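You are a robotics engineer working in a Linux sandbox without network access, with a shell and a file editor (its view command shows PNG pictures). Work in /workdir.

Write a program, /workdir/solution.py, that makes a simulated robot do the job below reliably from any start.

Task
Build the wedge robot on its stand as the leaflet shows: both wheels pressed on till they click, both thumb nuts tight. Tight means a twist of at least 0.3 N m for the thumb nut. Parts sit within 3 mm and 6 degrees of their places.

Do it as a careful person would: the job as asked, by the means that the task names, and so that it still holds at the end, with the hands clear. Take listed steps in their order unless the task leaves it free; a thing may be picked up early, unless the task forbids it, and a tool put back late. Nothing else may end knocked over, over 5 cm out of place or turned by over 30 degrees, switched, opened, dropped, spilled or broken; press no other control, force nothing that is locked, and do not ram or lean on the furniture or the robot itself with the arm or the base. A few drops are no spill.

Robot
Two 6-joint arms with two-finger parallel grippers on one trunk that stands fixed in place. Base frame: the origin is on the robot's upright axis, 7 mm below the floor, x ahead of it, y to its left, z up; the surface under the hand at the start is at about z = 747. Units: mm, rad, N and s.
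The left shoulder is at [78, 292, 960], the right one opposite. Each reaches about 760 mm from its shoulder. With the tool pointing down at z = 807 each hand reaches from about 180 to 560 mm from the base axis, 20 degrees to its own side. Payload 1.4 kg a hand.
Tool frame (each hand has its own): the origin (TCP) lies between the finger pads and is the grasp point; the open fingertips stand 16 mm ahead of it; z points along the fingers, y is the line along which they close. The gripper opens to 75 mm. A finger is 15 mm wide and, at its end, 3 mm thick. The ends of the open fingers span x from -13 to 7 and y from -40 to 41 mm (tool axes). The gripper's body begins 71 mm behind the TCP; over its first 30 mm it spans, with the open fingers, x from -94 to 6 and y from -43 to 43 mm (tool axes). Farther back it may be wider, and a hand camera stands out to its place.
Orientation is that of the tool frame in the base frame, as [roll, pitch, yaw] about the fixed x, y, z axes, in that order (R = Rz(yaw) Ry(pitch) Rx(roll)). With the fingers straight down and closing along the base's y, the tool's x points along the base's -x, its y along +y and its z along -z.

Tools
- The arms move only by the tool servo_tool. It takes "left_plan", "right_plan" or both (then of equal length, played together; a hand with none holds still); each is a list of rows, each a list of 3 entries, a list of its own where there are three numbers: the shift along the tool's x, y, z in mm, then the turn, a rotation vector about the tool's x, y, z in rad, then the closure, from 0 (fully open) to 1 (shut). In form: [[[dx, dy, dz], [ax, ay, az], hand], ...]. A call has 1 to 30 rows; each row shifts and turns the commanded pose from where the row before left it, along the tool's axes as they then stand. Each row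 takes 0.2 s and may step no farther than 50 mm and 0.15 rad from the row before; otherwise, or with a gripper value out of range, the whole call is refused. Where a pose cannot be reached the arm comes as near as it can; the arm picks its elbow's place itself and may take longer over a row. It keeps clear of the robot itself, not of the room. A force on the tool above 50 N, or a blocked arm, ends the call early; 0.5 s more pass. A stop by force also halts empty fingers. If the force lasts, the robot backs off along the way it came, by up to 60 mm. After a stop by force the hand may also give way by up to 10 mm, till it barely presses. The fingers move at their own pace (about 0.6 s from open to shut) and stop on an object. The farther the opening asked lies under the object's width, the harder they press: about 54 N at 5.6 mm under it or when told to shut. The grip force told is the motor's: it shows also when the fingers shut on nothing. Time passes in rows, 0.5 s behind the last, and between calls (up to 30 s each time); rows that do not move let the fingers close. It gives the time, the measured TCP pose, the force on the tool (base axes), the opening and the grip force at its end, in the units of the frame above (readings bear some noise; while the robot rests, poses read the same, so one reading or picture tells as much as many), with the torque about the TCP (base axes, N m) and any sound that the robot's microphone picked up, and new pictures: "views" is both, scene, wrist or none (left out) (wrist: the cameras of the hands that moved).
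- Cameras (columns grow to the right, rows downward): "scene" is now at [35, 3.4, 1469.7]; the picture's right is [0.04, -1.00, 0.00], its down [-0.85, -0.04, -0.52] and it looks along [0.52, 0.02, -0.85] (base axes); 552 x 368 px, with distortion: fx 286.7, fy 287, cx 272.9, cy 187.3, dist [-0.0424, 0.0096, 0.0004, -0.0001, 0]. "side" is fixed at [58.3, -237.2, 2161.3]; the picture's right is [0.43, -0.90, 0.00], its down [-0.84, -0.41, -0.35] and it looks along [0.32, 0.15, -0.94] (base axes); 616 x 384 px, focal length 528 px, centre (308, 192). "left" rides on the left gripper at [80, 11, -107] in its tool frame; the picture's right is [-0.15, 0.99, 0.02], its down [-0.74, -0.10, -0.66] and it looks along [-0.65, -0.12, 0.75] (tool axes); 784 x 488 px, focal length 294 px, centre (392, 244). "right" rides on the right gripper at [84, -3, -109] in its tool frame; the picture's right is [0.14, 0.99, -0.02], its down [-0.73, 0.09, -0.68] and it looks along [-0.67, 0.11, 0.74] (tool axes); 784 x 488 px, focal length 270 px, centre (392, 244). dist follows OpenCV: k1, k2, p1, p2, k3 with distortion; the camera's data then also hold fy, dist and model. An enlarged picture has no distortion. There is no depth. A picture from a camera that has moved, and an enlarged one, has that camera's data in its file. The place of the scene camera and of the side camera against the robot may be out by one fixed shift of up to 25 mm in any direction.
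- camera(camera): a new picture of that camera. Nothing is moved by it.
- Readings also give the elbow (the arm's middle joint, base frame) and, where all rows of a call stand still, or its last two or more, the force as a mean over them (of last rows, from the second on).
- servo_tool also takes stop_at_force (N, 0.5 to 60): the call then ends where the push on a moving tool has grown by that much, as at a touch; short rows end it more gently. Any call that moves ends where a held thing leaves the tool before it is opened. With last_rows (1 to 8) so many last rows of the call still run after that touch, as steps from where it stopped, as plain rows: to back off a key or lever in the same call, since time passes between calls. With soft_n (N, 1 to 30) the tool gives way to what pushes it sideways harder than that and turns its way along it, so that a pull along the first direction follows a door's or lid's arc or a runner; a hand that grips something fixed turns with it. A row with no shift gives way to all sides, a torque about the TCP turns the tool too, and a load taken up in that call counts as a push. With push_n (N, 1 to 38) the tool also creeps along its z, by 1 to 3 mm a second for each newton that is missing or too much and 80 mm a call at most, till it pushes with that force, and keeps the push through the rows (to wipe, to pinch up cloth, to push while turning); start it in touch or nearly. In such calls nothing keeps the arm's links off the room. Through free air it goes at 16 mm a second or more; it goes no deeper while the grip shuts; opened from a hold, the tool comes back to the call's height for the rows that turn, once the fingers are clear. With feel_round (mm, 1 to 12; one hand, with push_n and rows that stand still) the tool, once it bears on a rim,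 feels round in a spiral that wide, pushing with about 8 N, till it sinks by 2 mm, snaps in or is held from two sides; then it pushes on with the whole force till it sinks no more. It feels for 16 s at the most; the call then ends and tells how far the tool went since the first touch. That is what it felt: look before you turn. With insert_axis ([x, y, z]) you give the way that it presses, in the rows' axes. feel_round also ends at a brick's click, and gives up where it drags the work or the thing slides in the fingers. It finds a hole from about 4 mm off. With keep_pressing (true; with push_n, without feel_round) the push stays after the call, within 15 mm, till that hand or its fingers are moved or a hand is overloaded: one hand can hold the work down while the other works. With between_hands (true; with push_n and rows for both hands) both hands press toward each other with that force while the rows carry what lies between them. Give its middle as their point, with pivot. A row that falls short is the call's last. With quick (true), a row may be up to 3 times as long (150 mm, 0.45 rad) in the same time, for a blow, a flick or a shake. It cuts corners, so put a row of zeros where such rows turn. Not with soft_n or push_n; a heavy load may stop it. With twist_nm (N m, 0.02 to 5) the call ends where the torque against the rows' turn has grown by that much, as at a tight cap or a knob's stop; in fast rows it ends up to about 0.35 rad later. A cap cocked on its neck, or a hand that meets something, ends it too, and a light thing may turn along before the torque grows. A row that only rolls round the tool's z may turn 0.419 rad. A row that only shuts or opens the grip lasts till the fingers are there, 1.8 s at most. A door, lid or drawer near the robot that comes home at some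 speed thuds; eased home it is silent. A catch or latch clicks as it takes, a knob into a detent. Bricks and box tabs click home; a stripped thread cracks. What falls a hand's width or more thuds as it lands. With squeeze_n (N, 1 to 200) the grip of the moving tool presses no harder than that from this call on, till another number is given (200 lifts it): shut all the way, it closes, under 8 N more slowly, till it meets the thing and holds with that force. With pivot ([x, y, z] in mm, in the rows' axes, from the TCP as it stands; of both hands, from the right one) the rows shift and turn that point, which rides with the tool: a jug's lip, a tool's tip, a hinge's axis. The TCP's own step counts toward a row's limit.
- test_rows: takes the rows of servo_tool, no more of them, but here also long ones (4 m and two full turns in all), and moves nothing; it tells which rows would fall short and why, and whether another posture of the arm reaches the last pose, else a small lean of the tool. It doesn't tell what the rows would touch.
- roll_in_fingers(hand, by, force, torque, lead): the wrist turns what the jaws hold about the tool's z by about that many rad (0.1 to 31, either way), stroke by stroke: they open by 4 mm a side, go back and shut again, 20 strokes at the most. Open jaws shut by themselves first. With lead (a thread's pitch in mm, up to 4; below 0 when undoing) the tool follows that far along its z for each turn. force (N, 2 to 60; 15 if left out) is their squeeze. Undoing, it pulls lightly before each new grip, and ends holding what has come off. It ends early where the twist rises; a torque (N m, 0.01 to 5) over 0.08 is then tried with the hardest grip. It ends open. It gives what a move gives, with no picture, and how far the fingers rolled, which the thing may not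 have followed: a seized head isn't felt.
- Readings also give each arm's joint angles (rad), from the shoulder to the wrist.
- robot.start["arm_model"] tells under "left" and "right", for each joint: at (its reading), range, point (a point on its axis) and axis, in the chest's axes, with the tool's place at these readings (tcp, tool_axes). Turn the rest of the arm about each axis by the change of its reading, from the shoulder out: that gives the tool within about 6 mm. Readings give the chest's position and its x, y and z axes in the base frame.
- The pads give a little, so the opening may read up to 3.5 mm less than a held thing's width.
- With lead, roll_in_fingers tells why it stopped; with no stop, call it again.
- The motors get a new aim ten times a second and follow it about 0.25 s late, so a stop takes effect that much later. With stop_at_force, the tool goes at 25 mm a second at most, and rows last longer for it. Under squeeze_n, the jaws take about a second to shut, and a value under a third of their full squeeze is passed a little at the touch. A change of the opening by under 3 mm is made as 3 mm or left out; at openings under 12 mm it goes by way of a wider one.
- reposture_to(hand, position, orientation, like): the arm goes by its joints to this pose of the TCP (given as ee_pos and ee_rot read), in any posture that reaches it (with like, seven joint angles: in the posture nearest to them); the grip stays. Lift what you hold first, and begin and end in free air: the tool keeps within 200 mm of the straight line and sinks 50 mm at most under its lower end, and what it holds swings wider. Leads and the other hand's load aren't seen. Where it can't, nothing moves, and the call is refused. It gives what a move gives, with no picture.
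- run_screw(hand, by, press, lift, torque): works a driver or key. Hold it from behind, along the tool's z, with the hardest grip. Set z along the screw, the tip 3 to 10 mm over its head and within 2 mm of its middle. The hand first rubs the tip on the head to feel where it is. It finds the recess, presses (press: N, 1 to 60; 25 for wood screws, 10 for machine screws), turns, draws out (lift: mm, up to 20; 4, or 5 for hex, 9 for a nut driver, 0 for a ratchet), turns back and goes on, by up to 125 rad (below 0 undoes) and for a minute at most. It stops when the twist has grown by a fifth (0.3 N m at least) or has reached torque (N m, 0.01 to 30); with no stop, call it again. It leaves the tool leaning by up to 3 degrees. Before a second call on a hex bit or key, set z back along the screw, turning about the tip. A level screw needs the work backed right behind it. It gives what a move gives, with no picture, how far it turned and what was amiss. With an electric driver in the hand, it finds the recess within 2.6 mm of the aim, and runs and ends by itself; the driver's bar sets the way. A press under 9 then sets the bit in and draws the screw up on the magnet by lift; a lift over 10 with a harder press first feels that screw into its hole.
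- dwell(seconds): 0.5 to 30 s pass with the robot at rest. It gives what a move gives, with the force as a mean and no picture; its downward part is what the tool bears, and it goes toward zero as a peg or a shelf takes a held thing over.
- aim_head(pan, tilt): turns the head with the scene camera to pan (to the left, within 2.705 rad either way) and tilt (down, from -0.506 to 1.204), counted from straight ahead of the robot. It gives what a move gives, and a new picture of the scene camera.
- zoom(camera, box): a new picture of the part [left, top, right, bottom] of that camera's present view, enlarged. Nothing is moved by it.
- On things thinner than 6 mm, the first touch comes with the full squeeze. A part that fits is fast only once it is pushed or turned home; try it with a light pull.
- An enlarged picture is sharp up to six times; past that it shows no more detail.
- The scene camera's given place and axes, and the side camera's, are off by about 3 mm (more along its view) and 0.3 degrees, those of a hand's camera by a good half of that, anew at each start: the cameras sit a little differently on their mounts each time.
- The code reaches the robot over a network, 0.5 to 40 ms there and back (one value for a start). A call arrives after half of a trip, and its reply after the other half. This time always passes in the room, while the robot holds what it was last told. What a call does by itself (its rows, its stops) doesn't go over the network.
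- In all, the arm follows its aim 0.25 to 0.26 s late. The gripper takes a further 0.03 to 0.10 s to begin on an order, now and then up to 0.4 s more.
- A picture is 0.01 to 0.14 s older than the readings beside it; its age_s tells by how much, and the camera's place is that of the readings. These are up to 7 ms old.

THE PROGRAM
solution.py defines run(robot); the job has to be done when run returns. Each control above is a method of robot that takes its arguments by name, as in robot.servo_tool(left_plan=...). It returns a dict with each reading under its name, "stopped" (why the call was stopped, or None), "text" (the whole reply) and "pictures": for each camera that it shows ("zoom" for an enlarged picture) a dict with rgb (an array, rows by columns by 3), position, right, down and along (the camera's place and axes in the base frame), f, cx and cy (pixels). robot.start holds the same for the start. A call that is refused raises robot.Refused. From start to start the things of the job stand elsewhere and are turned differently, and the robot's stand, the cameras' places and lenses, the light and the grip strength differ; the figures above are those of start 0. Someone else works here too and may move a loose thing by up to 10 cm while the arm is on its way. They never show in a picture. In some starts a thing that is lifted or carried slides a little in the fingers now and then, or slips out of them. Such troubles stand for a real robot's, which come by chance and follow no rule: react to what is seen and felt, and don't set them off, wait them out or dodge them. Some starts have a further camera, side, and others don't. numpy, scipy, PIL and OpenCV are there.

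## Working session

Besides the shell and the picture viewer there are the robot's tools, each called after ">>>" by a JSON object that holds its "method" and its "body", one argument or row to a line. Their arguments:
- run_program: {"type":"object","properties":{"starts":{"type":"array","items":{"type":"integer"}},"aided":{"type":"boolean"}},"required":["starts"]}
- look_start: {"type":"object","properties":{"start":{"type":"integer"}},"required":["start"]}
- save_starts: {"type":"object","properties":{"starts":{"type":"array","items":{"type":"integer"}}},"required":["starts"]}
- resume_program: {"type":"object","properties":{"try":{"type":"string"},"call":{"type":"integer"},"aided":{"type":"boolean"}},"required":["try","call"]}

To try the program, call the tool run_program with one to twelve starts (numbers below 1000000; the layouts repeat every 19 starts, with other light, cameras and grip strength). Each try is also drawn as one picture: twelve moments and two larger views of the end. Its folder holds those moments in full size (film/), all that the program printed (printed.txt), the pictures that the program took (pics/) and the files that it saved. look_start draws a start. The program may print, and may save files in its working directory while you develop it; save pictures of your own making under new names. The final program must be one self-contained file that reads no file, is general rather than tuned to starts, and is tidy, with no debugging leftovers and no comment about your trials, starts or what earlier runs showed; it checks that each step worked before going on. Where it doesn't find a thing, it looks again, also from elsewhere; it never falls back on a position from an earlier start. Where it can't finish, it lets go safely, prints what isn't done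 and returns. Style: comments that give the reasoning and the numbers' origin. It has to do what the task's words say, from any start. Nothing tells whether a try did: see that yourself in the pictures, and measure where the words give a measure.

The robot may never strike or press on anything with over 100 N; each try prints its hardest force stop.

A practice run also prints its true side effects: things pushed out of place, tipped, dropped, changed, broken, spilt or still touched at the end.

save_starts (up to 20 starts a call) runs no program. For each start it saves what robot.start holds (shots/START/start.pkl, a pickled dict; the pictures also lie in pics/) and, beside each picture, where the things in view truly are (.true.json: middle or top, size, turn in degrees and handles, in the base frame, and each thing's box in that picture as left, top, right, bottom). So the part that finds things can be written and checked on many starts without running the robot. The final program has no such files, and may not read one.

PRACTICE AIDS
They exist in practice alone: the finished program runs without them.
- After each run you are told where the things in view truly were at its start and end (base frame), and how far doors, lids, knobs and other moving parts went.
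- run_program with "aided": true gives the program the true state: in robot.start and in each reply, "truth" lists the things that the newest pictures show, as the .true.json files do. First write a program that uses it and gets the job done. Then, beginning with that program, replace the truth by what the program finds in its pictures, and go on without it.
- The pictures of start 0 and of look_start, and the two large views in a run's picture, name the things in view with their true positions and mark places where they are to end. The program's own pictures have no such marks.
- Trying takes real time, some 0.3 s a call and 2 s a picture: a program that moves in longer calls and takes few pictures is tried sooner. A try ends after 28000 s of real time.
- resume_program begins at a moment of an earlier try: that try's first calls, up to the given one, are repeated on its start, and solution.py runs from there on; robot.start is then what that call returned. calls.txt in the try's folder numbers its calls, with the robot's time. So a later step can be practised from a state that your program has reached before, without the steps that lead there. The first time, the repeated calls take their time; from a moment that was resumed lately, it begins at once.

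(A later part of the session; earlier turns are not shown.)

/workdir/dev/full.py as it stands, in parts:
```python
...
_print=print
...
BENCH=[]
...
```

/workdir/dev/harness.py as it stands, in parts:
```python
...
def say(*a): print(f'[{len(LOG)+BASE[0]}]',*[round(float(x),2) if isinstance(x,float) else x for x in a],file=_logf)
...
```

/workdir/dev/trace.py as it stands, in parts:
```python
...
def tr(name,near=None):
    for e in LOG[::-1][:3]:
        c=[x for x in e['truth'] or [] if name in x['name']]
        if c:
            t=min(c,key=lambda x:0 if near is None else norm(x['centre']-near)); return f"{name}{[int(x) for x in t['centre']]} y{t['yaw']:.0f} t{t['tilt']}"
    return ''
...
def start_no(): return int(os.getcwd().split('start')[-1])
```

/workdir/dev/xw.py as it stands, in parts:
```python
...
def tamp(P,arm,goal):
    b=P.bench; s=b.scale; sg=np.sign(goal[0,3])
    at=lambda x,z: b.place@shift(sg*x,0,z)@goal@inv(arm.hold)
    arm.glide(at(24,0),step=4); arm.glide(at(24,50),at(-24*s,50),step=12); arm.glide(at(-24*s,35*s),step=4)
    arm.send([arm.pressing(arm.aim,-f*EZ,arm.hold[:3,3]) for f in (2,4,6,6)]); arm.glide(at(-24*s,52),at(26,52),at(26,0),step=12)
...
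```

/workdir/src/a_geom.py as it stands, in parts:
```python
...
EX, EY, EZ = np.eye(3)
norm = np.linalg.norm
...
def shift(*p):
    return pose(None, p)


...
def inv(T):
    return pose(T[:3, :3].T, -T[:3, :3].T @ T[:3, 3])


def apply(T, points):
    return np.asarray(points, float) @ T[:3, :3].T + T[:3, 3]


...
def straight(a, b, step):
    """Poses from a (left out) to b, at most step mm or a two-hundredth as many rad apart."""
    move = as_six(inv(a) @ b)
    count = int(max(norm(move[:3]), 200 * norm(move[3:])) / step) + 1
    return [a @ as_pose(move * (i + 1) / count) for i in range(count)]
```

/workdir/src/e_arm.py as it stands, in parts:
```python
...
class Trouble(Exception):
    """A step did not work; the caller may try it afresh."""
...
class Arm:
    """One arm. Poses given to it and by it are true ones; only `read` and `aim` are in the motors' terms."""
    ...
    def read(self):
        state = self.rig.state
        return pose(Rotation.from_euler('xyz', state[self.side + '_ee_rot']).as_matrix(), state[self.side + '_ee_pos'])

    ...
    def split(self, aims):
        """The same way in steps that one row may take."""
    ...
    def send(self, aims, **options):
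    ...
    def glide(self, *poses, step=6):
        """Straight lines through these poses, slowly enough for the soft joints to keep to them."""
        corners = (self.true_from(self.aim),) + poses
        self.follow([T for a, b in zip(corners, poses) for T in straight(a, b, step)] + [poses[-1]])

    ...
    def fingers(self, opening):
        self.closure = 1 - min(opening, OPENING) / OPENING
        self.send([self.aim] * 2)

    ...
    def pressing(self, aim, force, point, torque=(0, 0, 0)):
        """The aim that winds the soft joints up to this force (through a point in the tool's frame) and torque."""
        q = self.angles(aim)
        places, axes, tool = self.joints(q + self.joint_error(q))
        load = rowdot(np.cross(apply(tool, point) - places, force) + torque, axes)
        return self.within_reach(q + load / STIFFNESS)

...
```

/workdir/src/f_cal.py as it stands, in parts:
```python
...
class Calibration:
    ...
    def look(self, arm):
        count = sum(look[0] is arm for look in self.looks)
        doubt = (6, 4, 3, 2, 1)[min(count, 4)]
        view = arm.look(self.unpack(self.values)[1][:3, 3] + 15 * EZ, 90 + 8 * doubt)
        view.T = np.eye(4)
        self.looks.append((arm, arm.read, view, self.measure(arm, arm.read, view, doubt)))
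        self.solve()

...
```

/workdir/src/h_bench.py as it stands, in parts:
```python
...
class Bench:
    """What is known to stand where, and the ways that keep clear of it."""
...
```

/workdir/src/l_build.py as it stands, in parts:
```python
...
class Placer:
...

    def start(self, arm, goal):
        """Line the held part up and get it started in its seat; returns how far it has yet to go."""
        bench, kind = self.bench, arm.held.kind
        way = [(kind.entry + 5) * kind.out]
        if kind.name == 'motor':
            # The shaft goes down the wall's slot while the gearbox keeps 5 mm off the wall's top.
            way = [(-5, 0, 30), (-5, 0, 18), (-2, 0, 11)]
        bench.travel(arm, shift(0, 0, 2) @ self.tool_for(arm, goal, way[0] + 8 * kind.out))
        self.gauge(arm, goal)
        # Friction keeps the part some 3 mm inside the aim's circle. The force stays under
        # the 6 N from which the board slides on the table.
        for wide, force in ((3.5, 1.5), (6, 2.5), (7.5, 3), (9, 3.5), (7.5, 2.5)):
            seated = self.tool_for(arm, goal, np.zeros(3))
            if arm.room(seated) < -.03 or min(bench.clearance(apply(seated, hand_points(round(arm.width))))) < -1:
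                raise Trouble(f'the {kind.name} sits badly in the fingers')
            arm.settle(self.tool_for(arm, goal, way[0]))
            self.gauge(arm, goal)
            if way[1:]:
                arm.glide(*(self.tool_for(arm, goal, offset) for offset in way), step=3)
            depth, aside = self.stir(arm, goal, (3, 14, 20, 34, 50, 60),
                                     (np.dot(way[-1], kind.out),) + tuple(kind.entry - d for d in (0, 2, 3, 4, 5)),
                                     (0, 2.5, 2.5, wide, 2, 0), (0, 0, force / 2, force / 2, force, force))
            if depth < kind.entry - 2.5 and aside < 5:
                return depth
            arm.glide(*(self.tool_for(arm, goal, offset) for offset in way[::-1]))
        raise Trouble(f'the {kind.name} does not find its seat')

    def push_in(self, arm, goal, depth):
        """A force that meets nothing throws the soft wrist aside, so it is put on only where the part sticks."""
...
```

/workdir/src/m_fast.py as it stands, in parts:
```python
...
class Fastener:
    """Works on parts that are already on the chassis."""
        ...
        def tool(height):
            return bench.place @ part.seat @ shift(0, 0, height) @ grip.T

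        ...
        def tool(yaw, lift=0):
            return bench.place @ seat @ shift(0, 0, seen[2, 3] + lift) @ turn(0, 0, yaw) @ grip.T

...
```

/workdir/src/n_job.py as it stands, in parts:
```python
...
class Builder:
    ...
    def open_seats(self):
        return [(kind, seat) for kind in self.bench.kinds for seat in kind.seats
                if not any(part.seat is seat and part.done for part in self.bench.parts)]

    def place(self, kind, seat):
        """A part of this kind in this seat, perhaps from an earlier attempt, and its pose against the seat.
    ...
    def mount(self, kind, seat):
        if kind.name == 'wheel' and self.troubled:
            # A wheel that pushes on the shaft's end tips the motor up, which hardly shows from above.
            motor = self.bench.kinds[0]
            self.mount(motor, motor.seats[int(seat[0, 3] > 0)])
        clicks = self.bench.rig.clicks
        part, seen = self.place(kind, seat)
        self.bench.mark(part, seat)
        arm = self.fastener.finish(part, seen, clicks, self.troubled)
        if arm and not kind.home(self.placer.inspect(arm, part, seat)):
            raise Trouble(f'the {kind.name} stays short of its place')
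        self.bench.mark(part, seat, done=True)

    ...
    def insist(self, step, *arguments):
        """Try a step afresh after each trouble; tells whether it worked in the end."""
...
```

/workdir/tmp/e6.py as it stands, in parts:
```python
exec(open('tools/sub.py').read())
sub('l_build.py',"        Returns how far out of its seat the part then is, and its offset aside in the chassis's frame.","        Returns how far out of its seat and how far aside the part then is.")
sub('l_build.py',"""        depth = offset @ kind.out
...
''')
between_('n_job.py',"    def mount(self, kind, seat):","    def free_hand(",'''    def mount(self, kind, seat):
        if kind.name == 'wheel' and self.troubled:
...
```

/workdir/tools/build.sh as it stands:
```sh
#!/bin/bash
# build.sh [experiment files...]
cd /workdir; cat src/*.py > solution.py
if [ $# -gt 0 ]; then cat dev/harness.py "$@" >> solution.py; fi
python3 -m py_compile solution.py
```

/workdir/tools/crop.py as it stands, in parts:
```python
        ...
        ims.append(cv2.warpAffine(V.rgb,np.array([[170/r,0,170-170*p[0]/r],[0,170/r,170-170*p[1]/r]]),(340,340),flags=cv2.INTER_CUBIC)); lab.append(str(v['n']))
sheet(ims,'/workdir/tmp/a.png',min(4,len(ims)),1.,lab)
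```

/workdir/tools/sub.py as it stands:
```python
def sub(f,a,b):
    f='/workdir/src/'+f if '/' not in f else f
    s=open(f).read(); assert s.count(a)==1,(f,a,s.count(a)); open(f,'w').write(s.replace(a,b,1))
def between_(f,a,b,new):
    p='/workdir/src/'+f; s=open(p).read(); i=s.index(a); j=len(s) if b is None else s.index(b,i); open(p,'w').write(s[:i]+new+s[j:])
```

View /workdir/runs/032_start43/film.png

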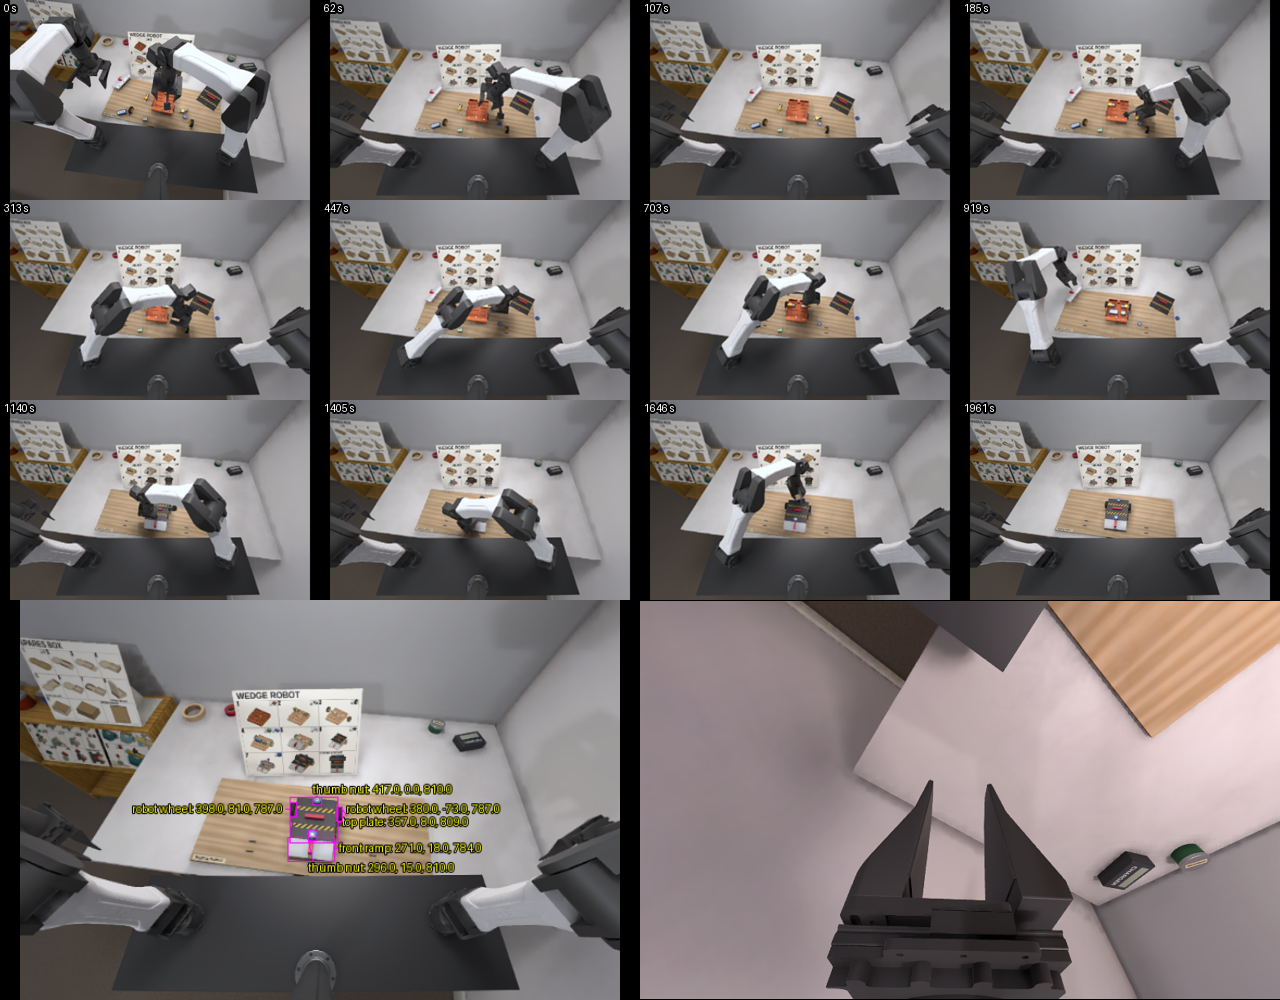

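```bash
cd /workdir && ls runs/032_start43/pics | grep png | awk -F_ '{printf $1" "}' | cut -c1-600; cat > tools/pics.py <<'EOF'
# pics.py run from to [cols] [crop x0,y0,x1,y1 as shares] : sheet of a clean run's pictures
import sys,glob,os,cv2,numpy as np
r,a,b=sys.argv[1],int(sys.argv[2]),int(sys.argv[3]); cols=int(sys.argv[4]) if len(sys.argv)>4 else 6
c=list(map(float,sys.argv[5].split(','))) if len(sys.argv)>5 else [0,0,1,1]
ims=[]
for f in sorted(glob.glob(f'/workdir/runs/{r}/pics/*.png'),key=lambda f:int(os.path.basename(f).split('_')[0])):
    n=int(os.path.basename(f).split('_')[0])
    if a<=n<=b:
        im=cv2.imread(f); h,w=im.shape[:2]; im=im[int(c[1]*h):int(c[3]*h),int(c[0]*w):int(c[2]*w)]
        W=1500//cols; im=cv2.resize(im,(W,int(W*.62*(c[3]-c[1])/(c[2]-c[0]))),interpolation=cv2.INTER_AREA); cv2.putText(im,str(n),(2,12),0,.45,(0,255,255),1); ims.append(im)
while len(ims)%cols: ims.append(ims[0]*0)
cv2.imwrite('/workdir/tmp/a.png',np.vstack([np.hstack(ims[i:i+cols]) for i in range(0,len(ims),cols)]))
EOF
python3 tools/pics.py 032_start43 50 89 8 .3,.15,.7,.8
```

```text
000 000 000 000 004 005 006 009 010 012 015 017 020 022 025 029 030 033 036 039 042 044 047 050 052 053 054 055 056 057 058 059 060 061 062 063 065 066 067 068 069 070 073 083 086 091 094 098 100 105 112 115 120 122 126 129 134 140 143 146 149 153 155 157 167 171 173 179 184 188 196 199 202 205 209 212 216 219 222 226 229 237 242 248 250 259 263 271 273 277 280 283 287 290 293 297 300 303 311 316 320 322 332 335 342 345 348 350 354 356 358 371 376 382 385 388 390 394 396 400 407 409 412 414 418 420 424 430 435 438 445 447 451 453 457 459 463 469 472 474 475 478 479 482 483 486 487 490 491 495 
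```

View /workdir/tmp/a.png

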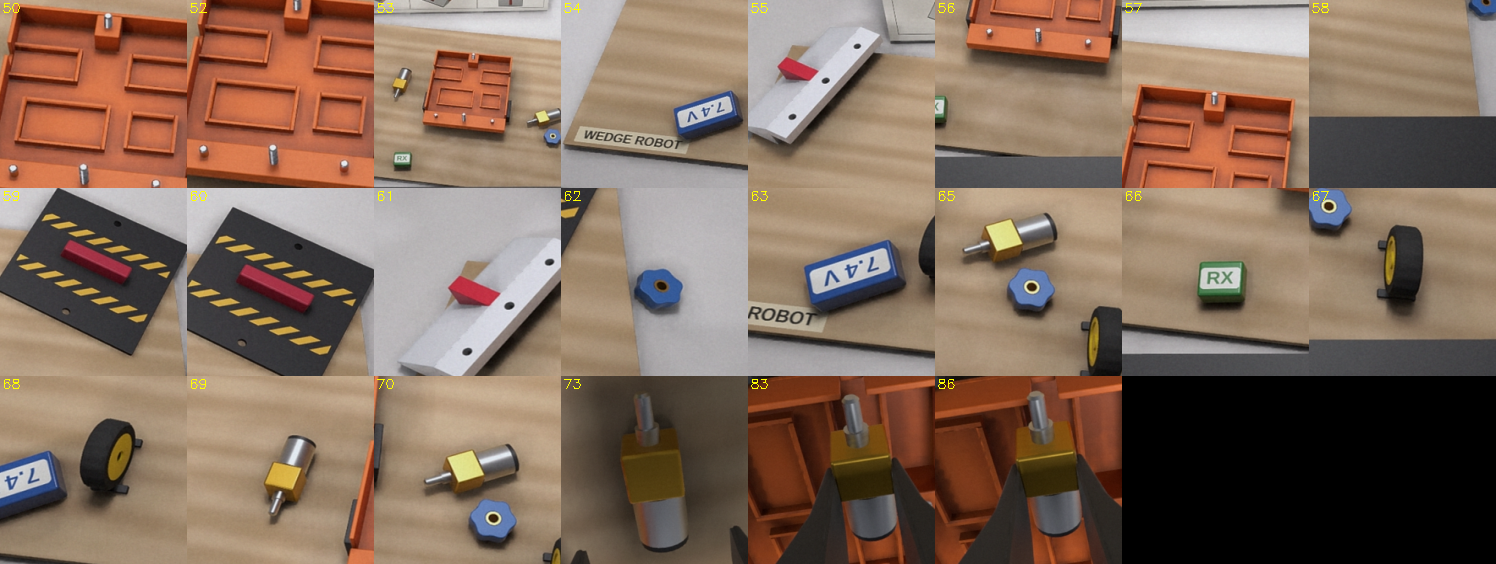

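```bash
cd /workdir && python3 tools/pics.py 032_start43 196 358 8 .3,.25,.7,.8
```

```text
(no output)
```

View /workdir/tmp/a.png

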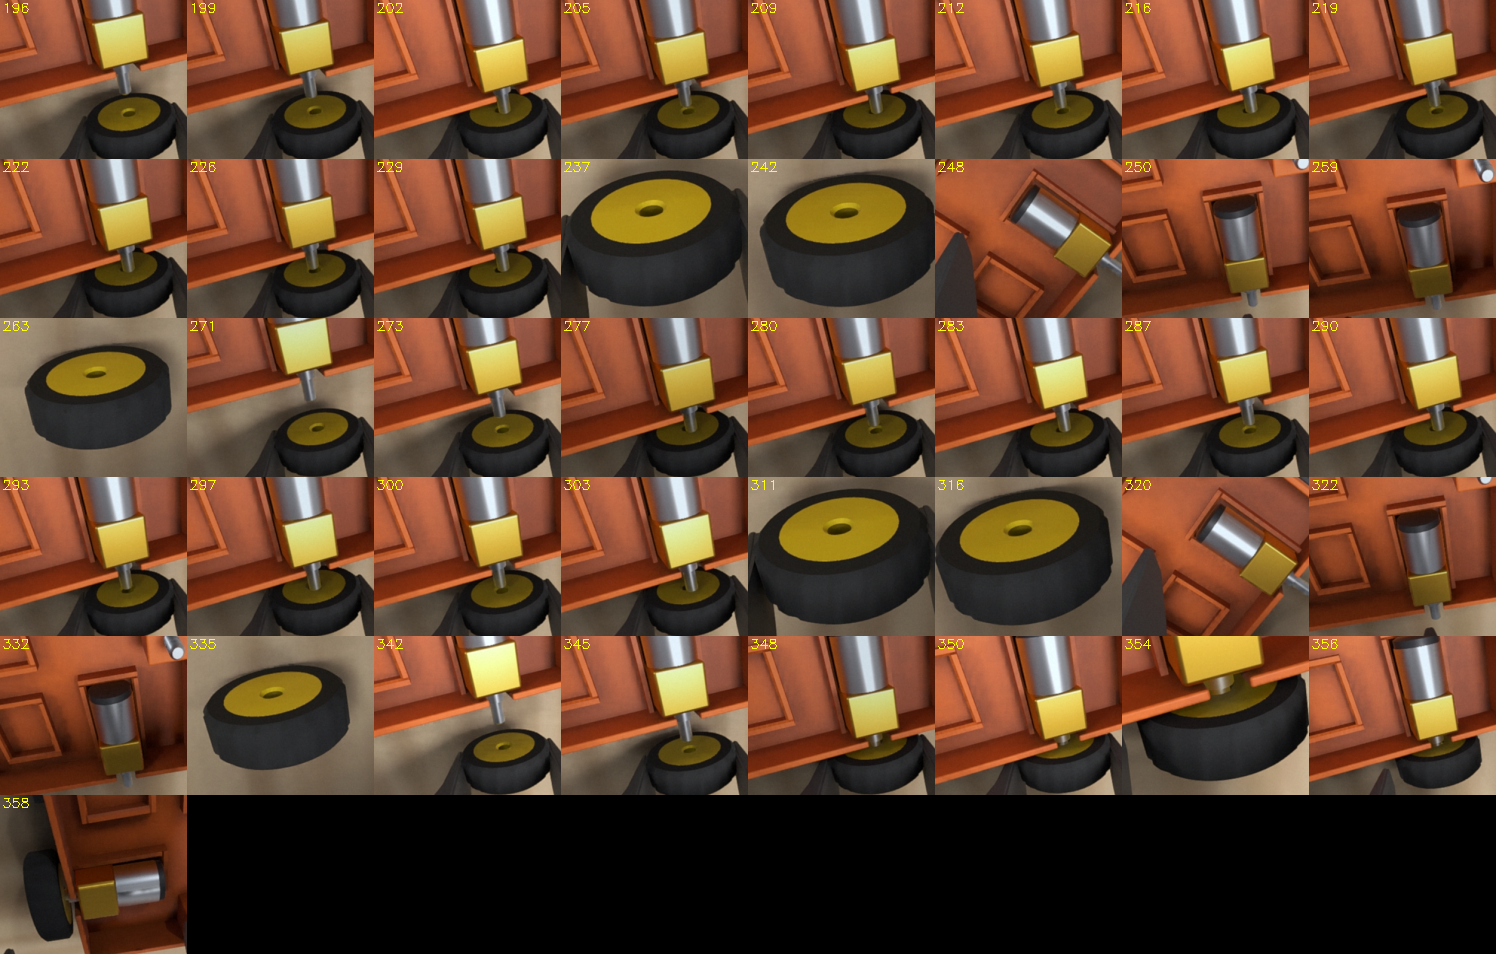

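```bash
cd /workdir && cat > tmp/e7.py <<'EOF'
exec(open('tools/sub.py').read())
sub('l_build.py','''    def start(self, arm, goal):''','''    def tamp(self, arm, goal):
        """A wheel that pushes on the shaft's end tips the motor up; its tread presses the gearbox down again."""
        outward, scale = np.sign(goal[0, 3]), self.bench.scale
        beside, high, over, on = (self.bench.place @ shift(outward * x * scale, 0, z * scale) @ goal @ inv(arm.hold)
                                  for x, z in ((26, 0), (26, 54), (-24, 54), (-24, 35)))
        arm.glide(beside, high, over, on)
        arm.send([arm.pressing(arm.aim, -force * EZ, arm.hold[:3, 3]) for force in (2, 4, 6, 8, 10, 10)])
        arm.glide(over, high, beside)

    def start(self, arm, goal):''')
sub('l_build.py',"""for offset in way[::-1]))
""","""for offset in way[::-1]))
            if kind.name == 'wheel':
                self.tamp(arm, goal)
""")
sub('n_job.py',"# A wheel that pushes on the shaft's end tips the motor up, which hardly shows from above.","# Trouble with a wheel may have tipped its motor up, which hardly shows from above.")
EOF
grep -q "def tamp" src/l_build.py || python3 tmp/e7.py; python3 tools/pics.py 032_start43 515 600 8 .25,.2,.75,.9
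```

```text
(no output)
```

View /workdir/tmp/a.png

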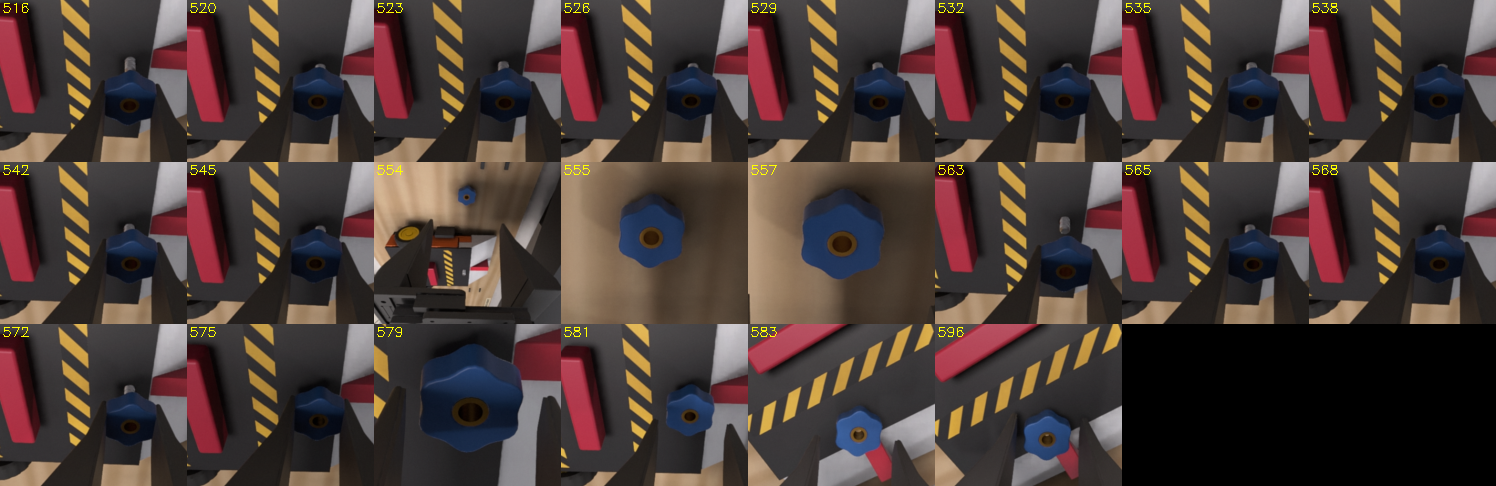

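```bash
cd /workdir && cat > dev/drop.py <<'EOF'
LIMIT[:]=[1500,4000]
import collections
DROPS=collections.Counter(); RNG=[]; ARMED=[0]
_travel=Bench.travel
def travel(self,arm,goal,**k):
    if not RNG: RNG.append(np.random.default_rng(start_no()))
    p=arm.held
    ARMED[0]=bool(p) and norm(goal[:2,3]-self.place[:2,3])<130 and DROPS[p.kind.name]<1+sum(q.done for q in self.parts if q.kind is p.kind)+(len(p.kind.seats)==1)
    try: return _travel(self,arm,goal,**k)
    finally: ARMED[0]=0
Bench.travel=travel
_follow=Arm.follow
def follow(self,poses,**k):
    if not ARMED[0] or self.width<5: return _follow(self,poses,**k)
    ARMED[0]=0; DROPS[self.held.kind.name]+=1
    fine=[T for a,b in zip(poses,poses[1:]) for T in straight(a,b,10)]
    d=RNG[0].uniform(5,130); i=max([0]+[i for i,T in enumerate(fine) if norm((T-fine[-1])[:3,3])>d])
    _follow(self,fine[:i:3]+[fine[i]]); name=self.held.kind.name
    self.fingers(self.width+14); self.fingers(0); self.rig.look()
    say('DROP',name,round(d),tr(name,self.tool[:3,3]),'chassis-rel tcp',apply(inv(BENCH[0].place),self.tool[:3,3]).round())
    raise Trouble('dropped '+name)
Arm.follow=follow
Fastener.tighten=lambda self,nut:None
def build(self):
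    self.insist(self.fetcher.finder.search,self.bench.kinds)
    for job in self.open_seats():
        if not self.insist(self.mount,*job): print('FAILED',job[0].name)
Builder.build=build
def print(*a,**k):
    say('PRINT',*a)
    if isinstance(a[0],Exception) and not isinstance(a[0],Trouble): say(traceback.format_exc()[-900:]); _print('EXC')
    if isinstance(a[0],str): _print(*a)
EOF
tools/build.sh dev/trace.py dev/full.py dev/drop.py
```

```text
(no output)
```

>>> {"method": "run_program", "body": {
  "starts": [2,3,4,9],
  "aided": true
}}

```text
start 2: the program crashed; ended at 105 s after 38 calls; force stops 0; side effects: none; picture: runs/033_start2/film.png
truly, at the start (base frame, mm): gear motor middle [392.0, 50.0, 757.0], turned 102.0 degrees; gear motor middle [437.0, -214.0, 757.0], turned -100.0 degrees; battery pack middle [358.0, 183.0, 757.0], turned -55.0 degrees; radio receiver middle [388.0, -435.0, 756.0], turned -170.0 degrees; front ramp middle [458.0, 253.0, 762.0], turned -5.0 degrees; top plate middle [524.0, -336.0, 757.0], turned 99.0 degrees; robot wheel middle [287.0, 112.0, 770.0], turned 121.0 degrees; robot wheel middle [341.0, -304.0, 770.0], turned 8.0 degrees; thumb nut middle [363.0, -246.0, 754.0], turned 140.0 degrees; thumb nut middle [244.0, 101.0, 754.0], turned 126.0 degrees; robot chassis middle [419.0, -70.0, 788.0], turned -82.0 degrees; wedge work board middle [409.0, -71.0, 755.0], turned -82.0 degrees
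truly, at the end (base frame, mm): gear motor middle [392.0, 50.0, 757.0], turned 102.0 degrees; gear motor middle [437.0, -214.0, 757.0], turned -100.0 degrees; battery pack middle [358.0, 183.0, 757.0], turned -55.0 degrees; radio receiver middle [388.0, -435.0, 756.0], turned -170.0 degrees; front ramp middle [458.0, 253.0, 762.0], turned -5.0 degrees; top plate middle [524.0, -336.0, 757.0], turned 99.0 degrees; robot wheel middle [287.0, 112.0, 770.0], turned 121.0 degrees; robot wheel middle [341.0, -304.0, 770.0], turned 8.0 degrees; thumb nut middle [363.0, -246.0, 754.0], turned 140.0 degrees; thumb nut middle [244.0, 101.0, 754.0], turned 126.0 degrees
oat(x),2) if isinstance(x,float) else x for x in a],file=_logf)
                 ~~~~~^^^^^^^^^^^^^^^^^^^^^^^^^^^^^^^^^^^^^^^^^^^^^^^^^^^^^^^^^^^^^^^^^^^^^^^^^^^^^^^^^^^^^^^^^^^^^^^^^^
  File "solution.py", line 2520, in print
    say('PRINT',*a)
    ~~~^^^^^^^^^^^^
  File "solution.py", line 2357, in say
    def say(*a): print(f'[{len(LOG)+BASE[0]}]',*[round(float(x),2) if isinstance(x,float) else x for x in a],file=_logf)
                 ~~~~~^^^^^^^^^^^^^^^^^^^^^^^^^^^^^^^^^^^^^^^^^^^^^^^^^^^^^^^^^^^^^^^^^^^^^^^^^^^^^^^^^^^^^^^^^^^^^^^^^^
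  File "solution.py", line 2520, in print
    say('PRINT',*a)
    ~~~^^^^^^^^^^^^
  File "solution.py", line 2357, in say
    def say(*a): print(f'[{len(LOG)+BASE[0]}]',*[round(float(x),2) if isinstance(x,float) else x for x in a],file=_logf)
                 ~~~~~^^^^^^^^^^^^^^^^^^^^^^^^^^^^^^^^^^^^^^^^^^^^^^^^^^^^^^^^^^^^^^^^^^^^^^^^^^^^^^^^^^^^^^^^^^^^^^^^^^
  File "solution.py", line 2520, in print
    say('PRINT',*a)
    ~~~^^^^^^^^^^^^
  File "solution.py", line 2357, in say
    def say(*a): print(f'[{len(LOG)+BASE[0]}]',*[round(float(x),2) if isinstance(x,float) else x for x in a],file=_logf)
                 ~~~~~^^^^^^^^^^^^^^^^^^^^^^^^^^^^^^^^^^^^^^^^^^^^^^^^^^^^^^^^^^^^^^^^^^^^^^^^^^^^^^^^^^^^^^^^^^^^^^^^^^
  File "solution.py", line 2520, in print
    say('PRINT',*a)
    ~~~^^^^^^^^^^^^
  File "solution.py", line 2357, in say
    def say(*a): print(f'[{len(LOG)+BASE[0]}]',*[round(float(x),2) if isinstance(x,float) else x for x in a],file=_logf)
                 ~~~~~^^^^^^^^^^^^^^^^^^^^^^^^^^^^^^^^^^^^^^^^^^^^^^^^^^^^^^^^^^^^^^^^^^^^^^^^^^^^^^^^^^^^^^^^^^^^^^^^^^
  File "solution.py", line 2520, in print
    say('PRINT',*a)
    ~~~^^^^^^^^^^^^
  File "solution.py", line 2357, in say
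    def say(*a): print(f'[{len(LOG)+BASE[0]}]',*[round(float(x),2) if isinstance(x,float) else x for x in a],file=_logf)
                 ~~~~~^^^^^^^^^^^^^^^^^^^^^^^^^^^^^^^^^^^^^^^^^^^^^^^^^^^^^^^^^^^^^^^^^^^^^^^^^^^^^^^^^^^^^^^^^^^^^^^^^^
  File "solution.py", line 2520, in print
    say('PRINT',*a)
    ~~~^^^^^^^^^^^^
  File "solution.py", line 2357, in say
    def say(*a): print(f'[{len(LOG)+BASE[0]}]',*[round(float(x),2) if isinstance(x,float) else x for x in a],file=_logf)
                 ~~~~~^^^^^^^^^^^^^^^^^^^^^^^^^^^^^^^^^^^^^^^^^^^^^^^^^^^^^^^^^^^^^^^^^^^^^^^^^^^^^^^^^^^^^^^^^^^^^^^^^^
  File "solution.py", line 2520, in print
    say('PRINT',*a)
    ~~~^^^^^^^^^^^^
RecursionError: maximum recursion depth exceeded

start 3: the program crashed; ended at 101 s after 36 calls; force stops 0; side effects: none; picture: runs/033_start3/film.png
truly, at the start (base frame, mm): gear motor middle [333.0, -10.0, 751.0], turned 90.0 degrees; gear motor middle [311.0, -312.0, 751.0], turned 100.0 degrees; battery pack middle [376.0, 203.0, 750.0], turned -74.0 degrees; radio receiver middle [333.0, 107.0, 749.0], turned 85.0 degrees; front ramp middle [440.0, -1.0, 756.0], turned 119.0 degrees; top plate middle [368.0, -452.0, 750.0], turned -86.0 degrees; robot wheel middle [266.0, 36.0, 763.0], turned -110.0 degrees; robot wheel middle [244.0, -350.0, 763.0], turned -85.0 degrees; thumb nut middle [220.0, -237.0, 747.0], turned 161.0 degrees; thumb nut middle [268.0, -287.0, 747.0], turned 2.0 degrees; robot chassis middle [354.0, -162.0, 780.0], turned -94.0 degrees; wedge work board middle [344.0, -161.0, 749.0], turned -94.0 degrees; wedge robot leaflet middle [678.0, -99.0, 864.0], turned -104.0 degrees
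truly, at the end (base frame, mm): gear motor middle [333.0, -10.0, 751.0], turned 90.0 degrees; gear motor middle [311.0, -312.0, 751.0], turned 100.0 degrees; battery pack middle [376.0, 203.0, 750.0], turned -74.0 degrees; radio receiver middle [333.0, 107.0, 749.0], turned 85.0 degrees; front ramp middle [440.0, -1.0, 756.0], turned 119.0 degrees; top plate middle [368.0, -452.0, 750.0], turned -86.0 degrees; robot wheel middle [266.0, 36.0, 763.0], turned -110.0 degrees; robot wheel middle [244.0, -350.0, 763.0], turned -85.0 degrees; thumb nut middle [220.0, -237.0, 747.0], turned 161.0 degrees; thumb nut middle [268.0, -287.0, 747.0], turned 2.0 degrees; robot chassis middle [354.0, -162.0, 780.0], turned -94.0 degrees
oat(x),2) if isinstance(x,float) else x for x in a],file=_logf)
                 ~~~~~^^^^^^^^^^^^^^^^^^^^^^^^^^^^^^^^^^^^^^^^^^^^^^^^^^^^^^^^^^^^^^^^^^^^^^^^^^^^^^^^^^^^^^^^^^^^^^^^^^
  File "solution.py", line 2520, in print
    say('PRINT',*a)
    ~~~^^^^^^^^^^^^
  File "solution.py", line 2357, in say
    def say(*a): print(f'[{len(LOG)+BASE[0]}]',*[round(float(x),2) if isinstance(x,float) else x for x in a],file=_logf)
                 ~~~~~^^^^^^^^^^^^^^^^^^^^^^^^^^^^^^^^^^^^^^^^^^^^^^^^^^^^^^^^^^^^^^^^^^^^^^^^^^^^^^^^^^^^^^^^^^^^^^^^^^
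  File "solution.py", line 2520, in print
    say('PRINT',*a)
    ~~~^^^^^^^^^^^^
  File "solution.py", line 2357, in say
    def say(*a): print(f'[{len(LOG)+BASE[0]}]',*[round(float(x),2) if isinstance(x,float) else x for x in a],file=_logf)
                 ~~~~~^^^^^^^^^^^^^^^^^^^^^^^^^^^^^^^^^^^^^^^^^^^^^^^^^^^^^^^^^^^^^^^^^^^^^^^^^^^^^^^^^^^^^^^^^^^^^^^^^^
  File "solution.py", line 2520, in print
    say('PRINT',*a)
    ~~~^^^^^^^^^^^^
  File "solution.py", line 2357, in say
    def say(*a): print(f'[{len(LOG)+BASE[0]}]',*[round(float(x),2) if isinstance(x,float) else x for x in a],file=_logf)
                 ~~~~~^^^^^^^^^^^^^^^^^^^^^^^^^^^^^^^^^^^^^^^^^^^^^^^^^^^^^^^^^^^^^^^^^^^^^^^^^^^^^^^^^^^^^^^^^^^^^^^^^^
  File "solution.py", line 2520, in print
    say('PRINT',*a)
    ~~~^^^^^^^^^^^^
  File "solution.py", line 2357, in say
    def say(*a): print(f'[{len(LOG)+BASE[0]}]',*[round(float(x),2) if isinstance(x,float) else x for x in a],file=_logf)
                 ~~~~~^^^^^^^^^^^^^^^^^^^^^^^^^^^^^^^^^^^^^^^^^^^^^^^^^^^^^^^^^^^^^^^^^^^^^^^^^^^^^^^^^^^^^^^^^^^^^^^^^^
  File "solution.py", line 2520, in print
    say('PRINT',*a)
    ~~~^^^^^^^^^^^^
  File "solution.py", line 2357, in say
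    def say(*a): print(f'[{len(LOG)+BASE[0]}]',*[round(float(x),2) if isinstance(x,float) else x for x in a],file=_logf)
                 ~~~~~^^^^^^^^^^^^^^^^^^^^^^^^^^^^^^^^^^^^^^^^^^^^^^^^^^^^^^^^^^^^^^^^^^^^^^^^^^^^^^^^^^^^^^^^^^^^^^^^^^
  File "solution.py", line 2520, in print
    say('PRINT',*a)
    ~~~^^^^^^^^^^^^
  File "solution.py", line 2357, in say
    def say(*a): print(f'[{len(LOG)+BASE[0]}]',*[round(float(x),2) if isinstance(x,float) else x for x in a],file=_logf)
                 ~~~~~^^^^^^^^^^^^^^^^^^^^^^^^^^^^^^^^^^^^^^^^^^^^^^^^^^^^^^^^^^^^^^^^^^^^^^^^^^^^^^^^^^^^^^^^^^^^^^^^^^
  File "solution.py", line 2520, in print
    say('PRINT',*a)
    ~~~^^^^^^^^^^^^
RecursionError: maximum recursion depth exceeded

start 4: the program crashed; ended at 106 s after 38 calls; force stops 0; side effects: none; picture: runs/033_start4/film.png
truly, at the start (base frame, mm): gear motor middle [409.0, 137.0, 754.0], turned -118.0 degrees; gear motor middle [419.0, -168.0, 754.0], turned 122.0 degrees; battery pack middle [338.0, 117.0, 754.0], turned -67.0 degrees; radio receiver middle [305.0, -245.0, 753.0], turned -25.0 degrees; front ramp middle [538.0, 144.0, 759.0], turned -110.0 degrees; top plate middle [527.0, -359.0, 754.0], turned -171.0 degrees; robot wheel middle [341.0, 191.0, 767.0], turned -7.0 degrees; robot wheel middle [330.0, -202.0, 767.0], turned 178.0 degrees; thumb nut middle [264.0, -381.0, 751.0], turned 166.0 degrees; thumb nut middle [435.0, 271.0, 751.0], turned -40.0 degrees
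truly, at the end (base frame, mm): gear motor middle [409.0, 137.0, 754.0], turned -118.0 degrees; gear motor middle [419.0, -168.0, 754.0], turned 122.0 degrees; battery pack middle [338.0, 117.0, 754.0], turned -67.0 degrees; radio receiver middle [305.0, -245.0, 753.0], turned -25.0 degrees; front ramp middle [538.0, 144.0, 759.0], turned -110.0 degrees; top plate middle [527.0, -359.0, 754.0], turned -171.0 degrees; robot wheel middle [341.0, 191.0, 767.0], turned -7.0 degrees; robot wheel middle [330.0, -202.0, 767.0], turned 178.0 degrees; thumb nut middle [264.0, -381.0, 751.0], turned 166.0 degrees; thumb nut middle [435.0, 271.0, 751.0], turned -40.0 degrees
oat(x),2) if isinstance(x,float) else x for x in a],file=_logf)
                 ~~~~~^^^^^^^^^^^^^^^^^^^^^^^^^^^^^^^^^^^^^^^^^^^^^^^^^^^^^^^^^^^^^^^^^^^^^^^^^^^^^^^^^^^^^^^^^^^^^^^^^^
  File "solution.py", line 2520, in print
    say('PRINT',*a)
    ~~~^^^^^^^^^^^^
  File "solution.py", line 2357, in say
    def say(*a): print(f'[{len(LOG)+BASE[0]}]',*[round(float(x),2) if isinstance(x,float) else x for x in a],file=_logf)
                 ~~~~~^^^^^^^^^^^^^^^^^^^^^^^^^^^^^^^^^^^^^^^^^^^^^^^^^^^^^^^^^^^^^^^^^^^^^^^^^^^^^^^^^^^^^^^^^^^^^^^^^^
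  File "solution.py", line 2520, in print
    say('PRINT',*a)
    ~~~^^^^^^^^^^^^
  File "solution.py", line 2357, in say
    def say(*a): print(f'[{len(LOG)+BASE[0]}]',*[round(float(x),2) if isinstance(x,float) else x for x in a],file=_logf)
                 ~~~~~^^^^^^^^^^^^^^^^^^^^^^^^^^^^^^^^^^^^^^^^^^^^^^^^^^^^^^^^^^^^^^^^^^^^^^^^^^^^^^^^^^^^^^^^^^^^^^^^^^
  File "solution.py", line 2520, in print
    say('PRINT',*a)
    ~~~^^^^^^^^^^^^
  File "solution.py", line 2357, in say
    def say(*a): print(f'[{len(LOG)+BASE[0]}]',*[round(float(x),2) if isinstance(x,float) else x for x in a],file=_logf)
                 ~~~~~^^^^^^^^^^^^^^^^^^^^^^^^^^^^^^^^^^^^^^^^^^^^^^^^^^^^^^^^^^^^^^^^^^^^^^^^^^^^^^^^^^^^^^^^^^^^^^^^^^
  File "solution.py", line 2520, in print
    say('PRINT',*a)
    ~~~^^^^^^^^^^^^
  File "solution.py", line 2357, in say
    def say(*a): print(f'[{len(LOG)+BASE[0]}]',*[round(float(x),2) if isinstance(x,float) else x for x in a],file=_logf)
                 ~~~~~^^^^^^^^^^^^^^^^^^^^^^^^^^^^^^^^^^^^^^^^^^^^^^^^^^^^^^^^^^^^^^^^^^^^^^^^^^^^^^^^^^^^^^^^^^^^^^^^^^
  File "solution.py", line 2520, in print
    say('PRINT',*a)
    ~~~^^^^^^^^^^^^
  File "solution.py", line 2357, in say
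    def say(*a): print(f'[{len(LOG)+BASE[0]}]',*[round(float(x),2) if isinstance(x,float) else x for x in a],file=_logf)
                 ~~~~~^^^^^^^^^^^^^^^^^^^^^^^^^^^^^^^^^^^^^^^^^^^^^^^^^^^^^^^^^^^^^^^^^^^^^^^^^^^^^^^^^^^^^^^^^^^^^^^^^^
  File "solution.py", line 2520, in print
    say('PRINT',*a)
    ~~~^^^^^^^^^^^^
  File "solution.py", line 2357, in say
    def say(*a): print(f'[{len(LOG)+BASE[0]}]',*[round(float(x),2) if isinstance(x,float) else x for x in a],file=_logf)
                 ~~~~~^^^^^^^^^^^^^^^^^^^^^^^^^^^^^^^^^^^^^^^^^^^^^^^^^^^^^^^^^^^^^^^^^^^^^^^^^^^^^^^^^^^^^^^^^^^^^^^^^^
  File "solution.py", line 2520, in print
    say('PRINT',*a)
    ~~~^^^^^^^^^^^^
RecursionError: maximum recursion depth exceeded

start 9: the program crashed; ended at 101 s after 38 calls; force stops 0; side effects: none; picture: runs/033_start9/film.png
truly, at the start (base frame, mm): gear motor middle [397.0, 171.0, 755.0], turned 172.0 degrees; gear motor middle [495.0, -101.0, 755.0], turned -89.0 degrees; battery pack middle [270.0, 273.0, 754.0], turned -177.0 degrees; radio receiver middle [407.0, 321.0, 753.0], turned -166.0 degrees; front ramp middle [489.0, 243.0, 760.0], turned -78.0 degrees; top plate middle [600.0, -307.0, 754.0], turned -68.0 degrees; robot wheel middle [319.0, 184.0, 767.0], turned 130.0 degrees; robot wheel middle [398.0, -175.0, 767.0], turned -153.0 degrees; thumb nut middle [304.0, -71.0, 746.0], turned 53.0 degrees; thumb nut middle [364.0, -147.0, 751.0], turned 115.0 degrees; robot chassis middle [465.0, 20.0, 784.0], turned -76.0 degrees; wedge work board middle [456.0, 17.0, 753.0], turned -76.0 degrees
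truly, at the end (base frame, mm): gear motor middle [397.0, 171.0, 755.0], turned 172.0 degrees; gear motor middle [495.0, -101.0, 755.0], turned -89.0 degrees; battery pack middle [270.0, 273.0, 754.0], turned -177.0 degrees; radio receiver middle [407.0, 321.0, 753.0], turned -166.0 degrees; front ramp middle [489.0, 243.0, 760.0], turned -78.0 degrees; top plate middle [600.0, -307.0, 754.0], turned -68.0 degrees; robot wheel middle [319.0, 184.0, 767.0], turned 130.0 degrees; robot wheel middle [398.0, -175.0, 767.0], turned -153.0 degrees; thumb nut middle [304.0, -71.0, 746.0], turned 53.0 degrees; thumb nut middle [364.0, -147.0, 751.0], turned 115.0 degrees
oat(x),2) if isinstance(x,float) else x for x in a],file=_logf)
                 ~~~~~^^^^^^^^^^^^^^^^^^^^^^^^^^^^^^^^^^^^^^^^^^^^^^^^^^^^^^^^^^^^^^^^^^^^^^^^^^^^^^^^^^^^^^^^^^^^^^^^^^
  File "solution.py", line 2520, in print
    say('PRINT',*a)
    ~~~^^^^^^^^^^^^
  File "solution.py", line 2357, in say
    def say(*a): print(f'[{len(LOG)+BASE[0]}]',*[round(float(x),2) if isinstance(x,float) else x for x in a],file=_logf)
                 ~~~~~^^^^^^^^^^^^^^^^^^^^^^^^^^^^^^^^^^^^^^^^^^^^^^^^^^^^^^^^^^^^^^^^^^^^^^^^^^^^^^^^^^^^^^^^^^^^^^^^^^
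  File "solution.py", line 2520, in print
    say('PRINT',*a)
    ~~~^^^^^^^^^^^^
  File "solution.py", line 2357, in say
    def say(*a): print(f'[{len(LOG)+BASE[0]}]',*[round(float(x),2) if isinstance(x,float) else x for x in a],file=_logf)
                 ~~~~~^^^^^^^^^^^^^^^^^^^^^^^^^^^^^^^^^^^^^^^^^^^^^^^^^^^^^^^^^^^^^^^^^^^^^^^^^^^^^^^^^^^^^^^^^^^^^^^^^^
  File "solution.py", line 2520, in print
    say('PRINT',*a)
    ~~~^^^^^^^^^^^^
  File "solution.py", line 2357, in say
    def say(*a): print(f'[{len(LOG)+BASE[0]}]',*[round(float(x),2) if isinstance(x,float) else x for x in a],file=_logf)
                 ~~~~~^^^^^^^^^^^^^^^^^^^^^^^^^^^^^^^^^^^^^^^^^^^^^^^^^^^^^^^^^^^^^^^^^^^^^^^^^^^^^^^^^^^^^^^^^^^^^^^^^^
  File "solution.py", line 2520, in print
    say('PRINT',*a)
    ~~~^^^^^^^^^^^^
  File "solution.py", line 2357, in say
    def say(*a): print(f'[{len(LOG)+BASE[0]}]',*[round(float(x),2) if isinstance(x,float) else x for x in a],file=_logf)
                 ~~~~~^^^^^^^^^^^^^^^^^^^^^^^^^^^^^^^^^^^^^^^^^^^^^^^^^^^^^^^^^^^^^^^^^^^^^^^^^^^^^^^^^^^^^^^^^^^^^^^^^^
  File "solution.py", line 2520, in print
    say('PRINT',*a)
    ~~~^^^^^^^^^^^^
  File "solution.py", line 2357, in say
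    def say(*a): print(f'[{len(LOG)+BASE[0]}]',*[round(float(x),2) if isinstance(x,float) else x for x in a],file=_logf)
                 ~~~~~^^^^^^^^^^^^^^^^^^^^^^^^^^^^^^^^^^^^^^^^^^^^^^^^^^^^^^^^^^^^^^^^^^^^^^^^^^^^^^^^^^^^^^^^^^^^^^^^^^
  File "solution.py", line 2520, in print
    say('PRINT',*a)
    ~~~^^^^^^^^^^^^
  File "solution.py", line 2357, in say
    def say(*a): print(f'[{len(LOG)+BASE[0]}]',*[round(float(x),2) if isinstance(x,float) else x for x in a],file=_logf)
                 ~~~~~^^^^^^^^^^^^^^^^^^^^^^^^^^^^^^^^^^^^^^^^^^^^^^^^^^^^^^^^^^^^^^^^^^^^^^^^^^^^^^^^^^^^^^^^^^^^^^^^^^
  File "solution.py", line 2520, in print
    say('PRINT',*a)
    ~~~^^^^^^^^^^^^
RecursionError: maximum recursion depth exceeded
```

```bash
cd /workdir && sed -i 's/^def say(\*a): print(/import builtins\ndef say(*a): builtins.print(/' dev/harness.py && grep -n "def say" dev/harness.py | cut -c1-80 && tools/build.sh dev/trace.py dev/full.py dev/drop.py && cd tmp && python3 -c "
exec(open('../solution.py').read()); say('x'); print('y'); print(Trouble('z'))" && cat dev.txt
```

```text
8:def say(*a): builtins.print(f'[{len(LOG)+BASE[0]}]',*[round(float(x),2) if isi
y
[0] x
[0] PRINT y
[0] PRINT z
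```

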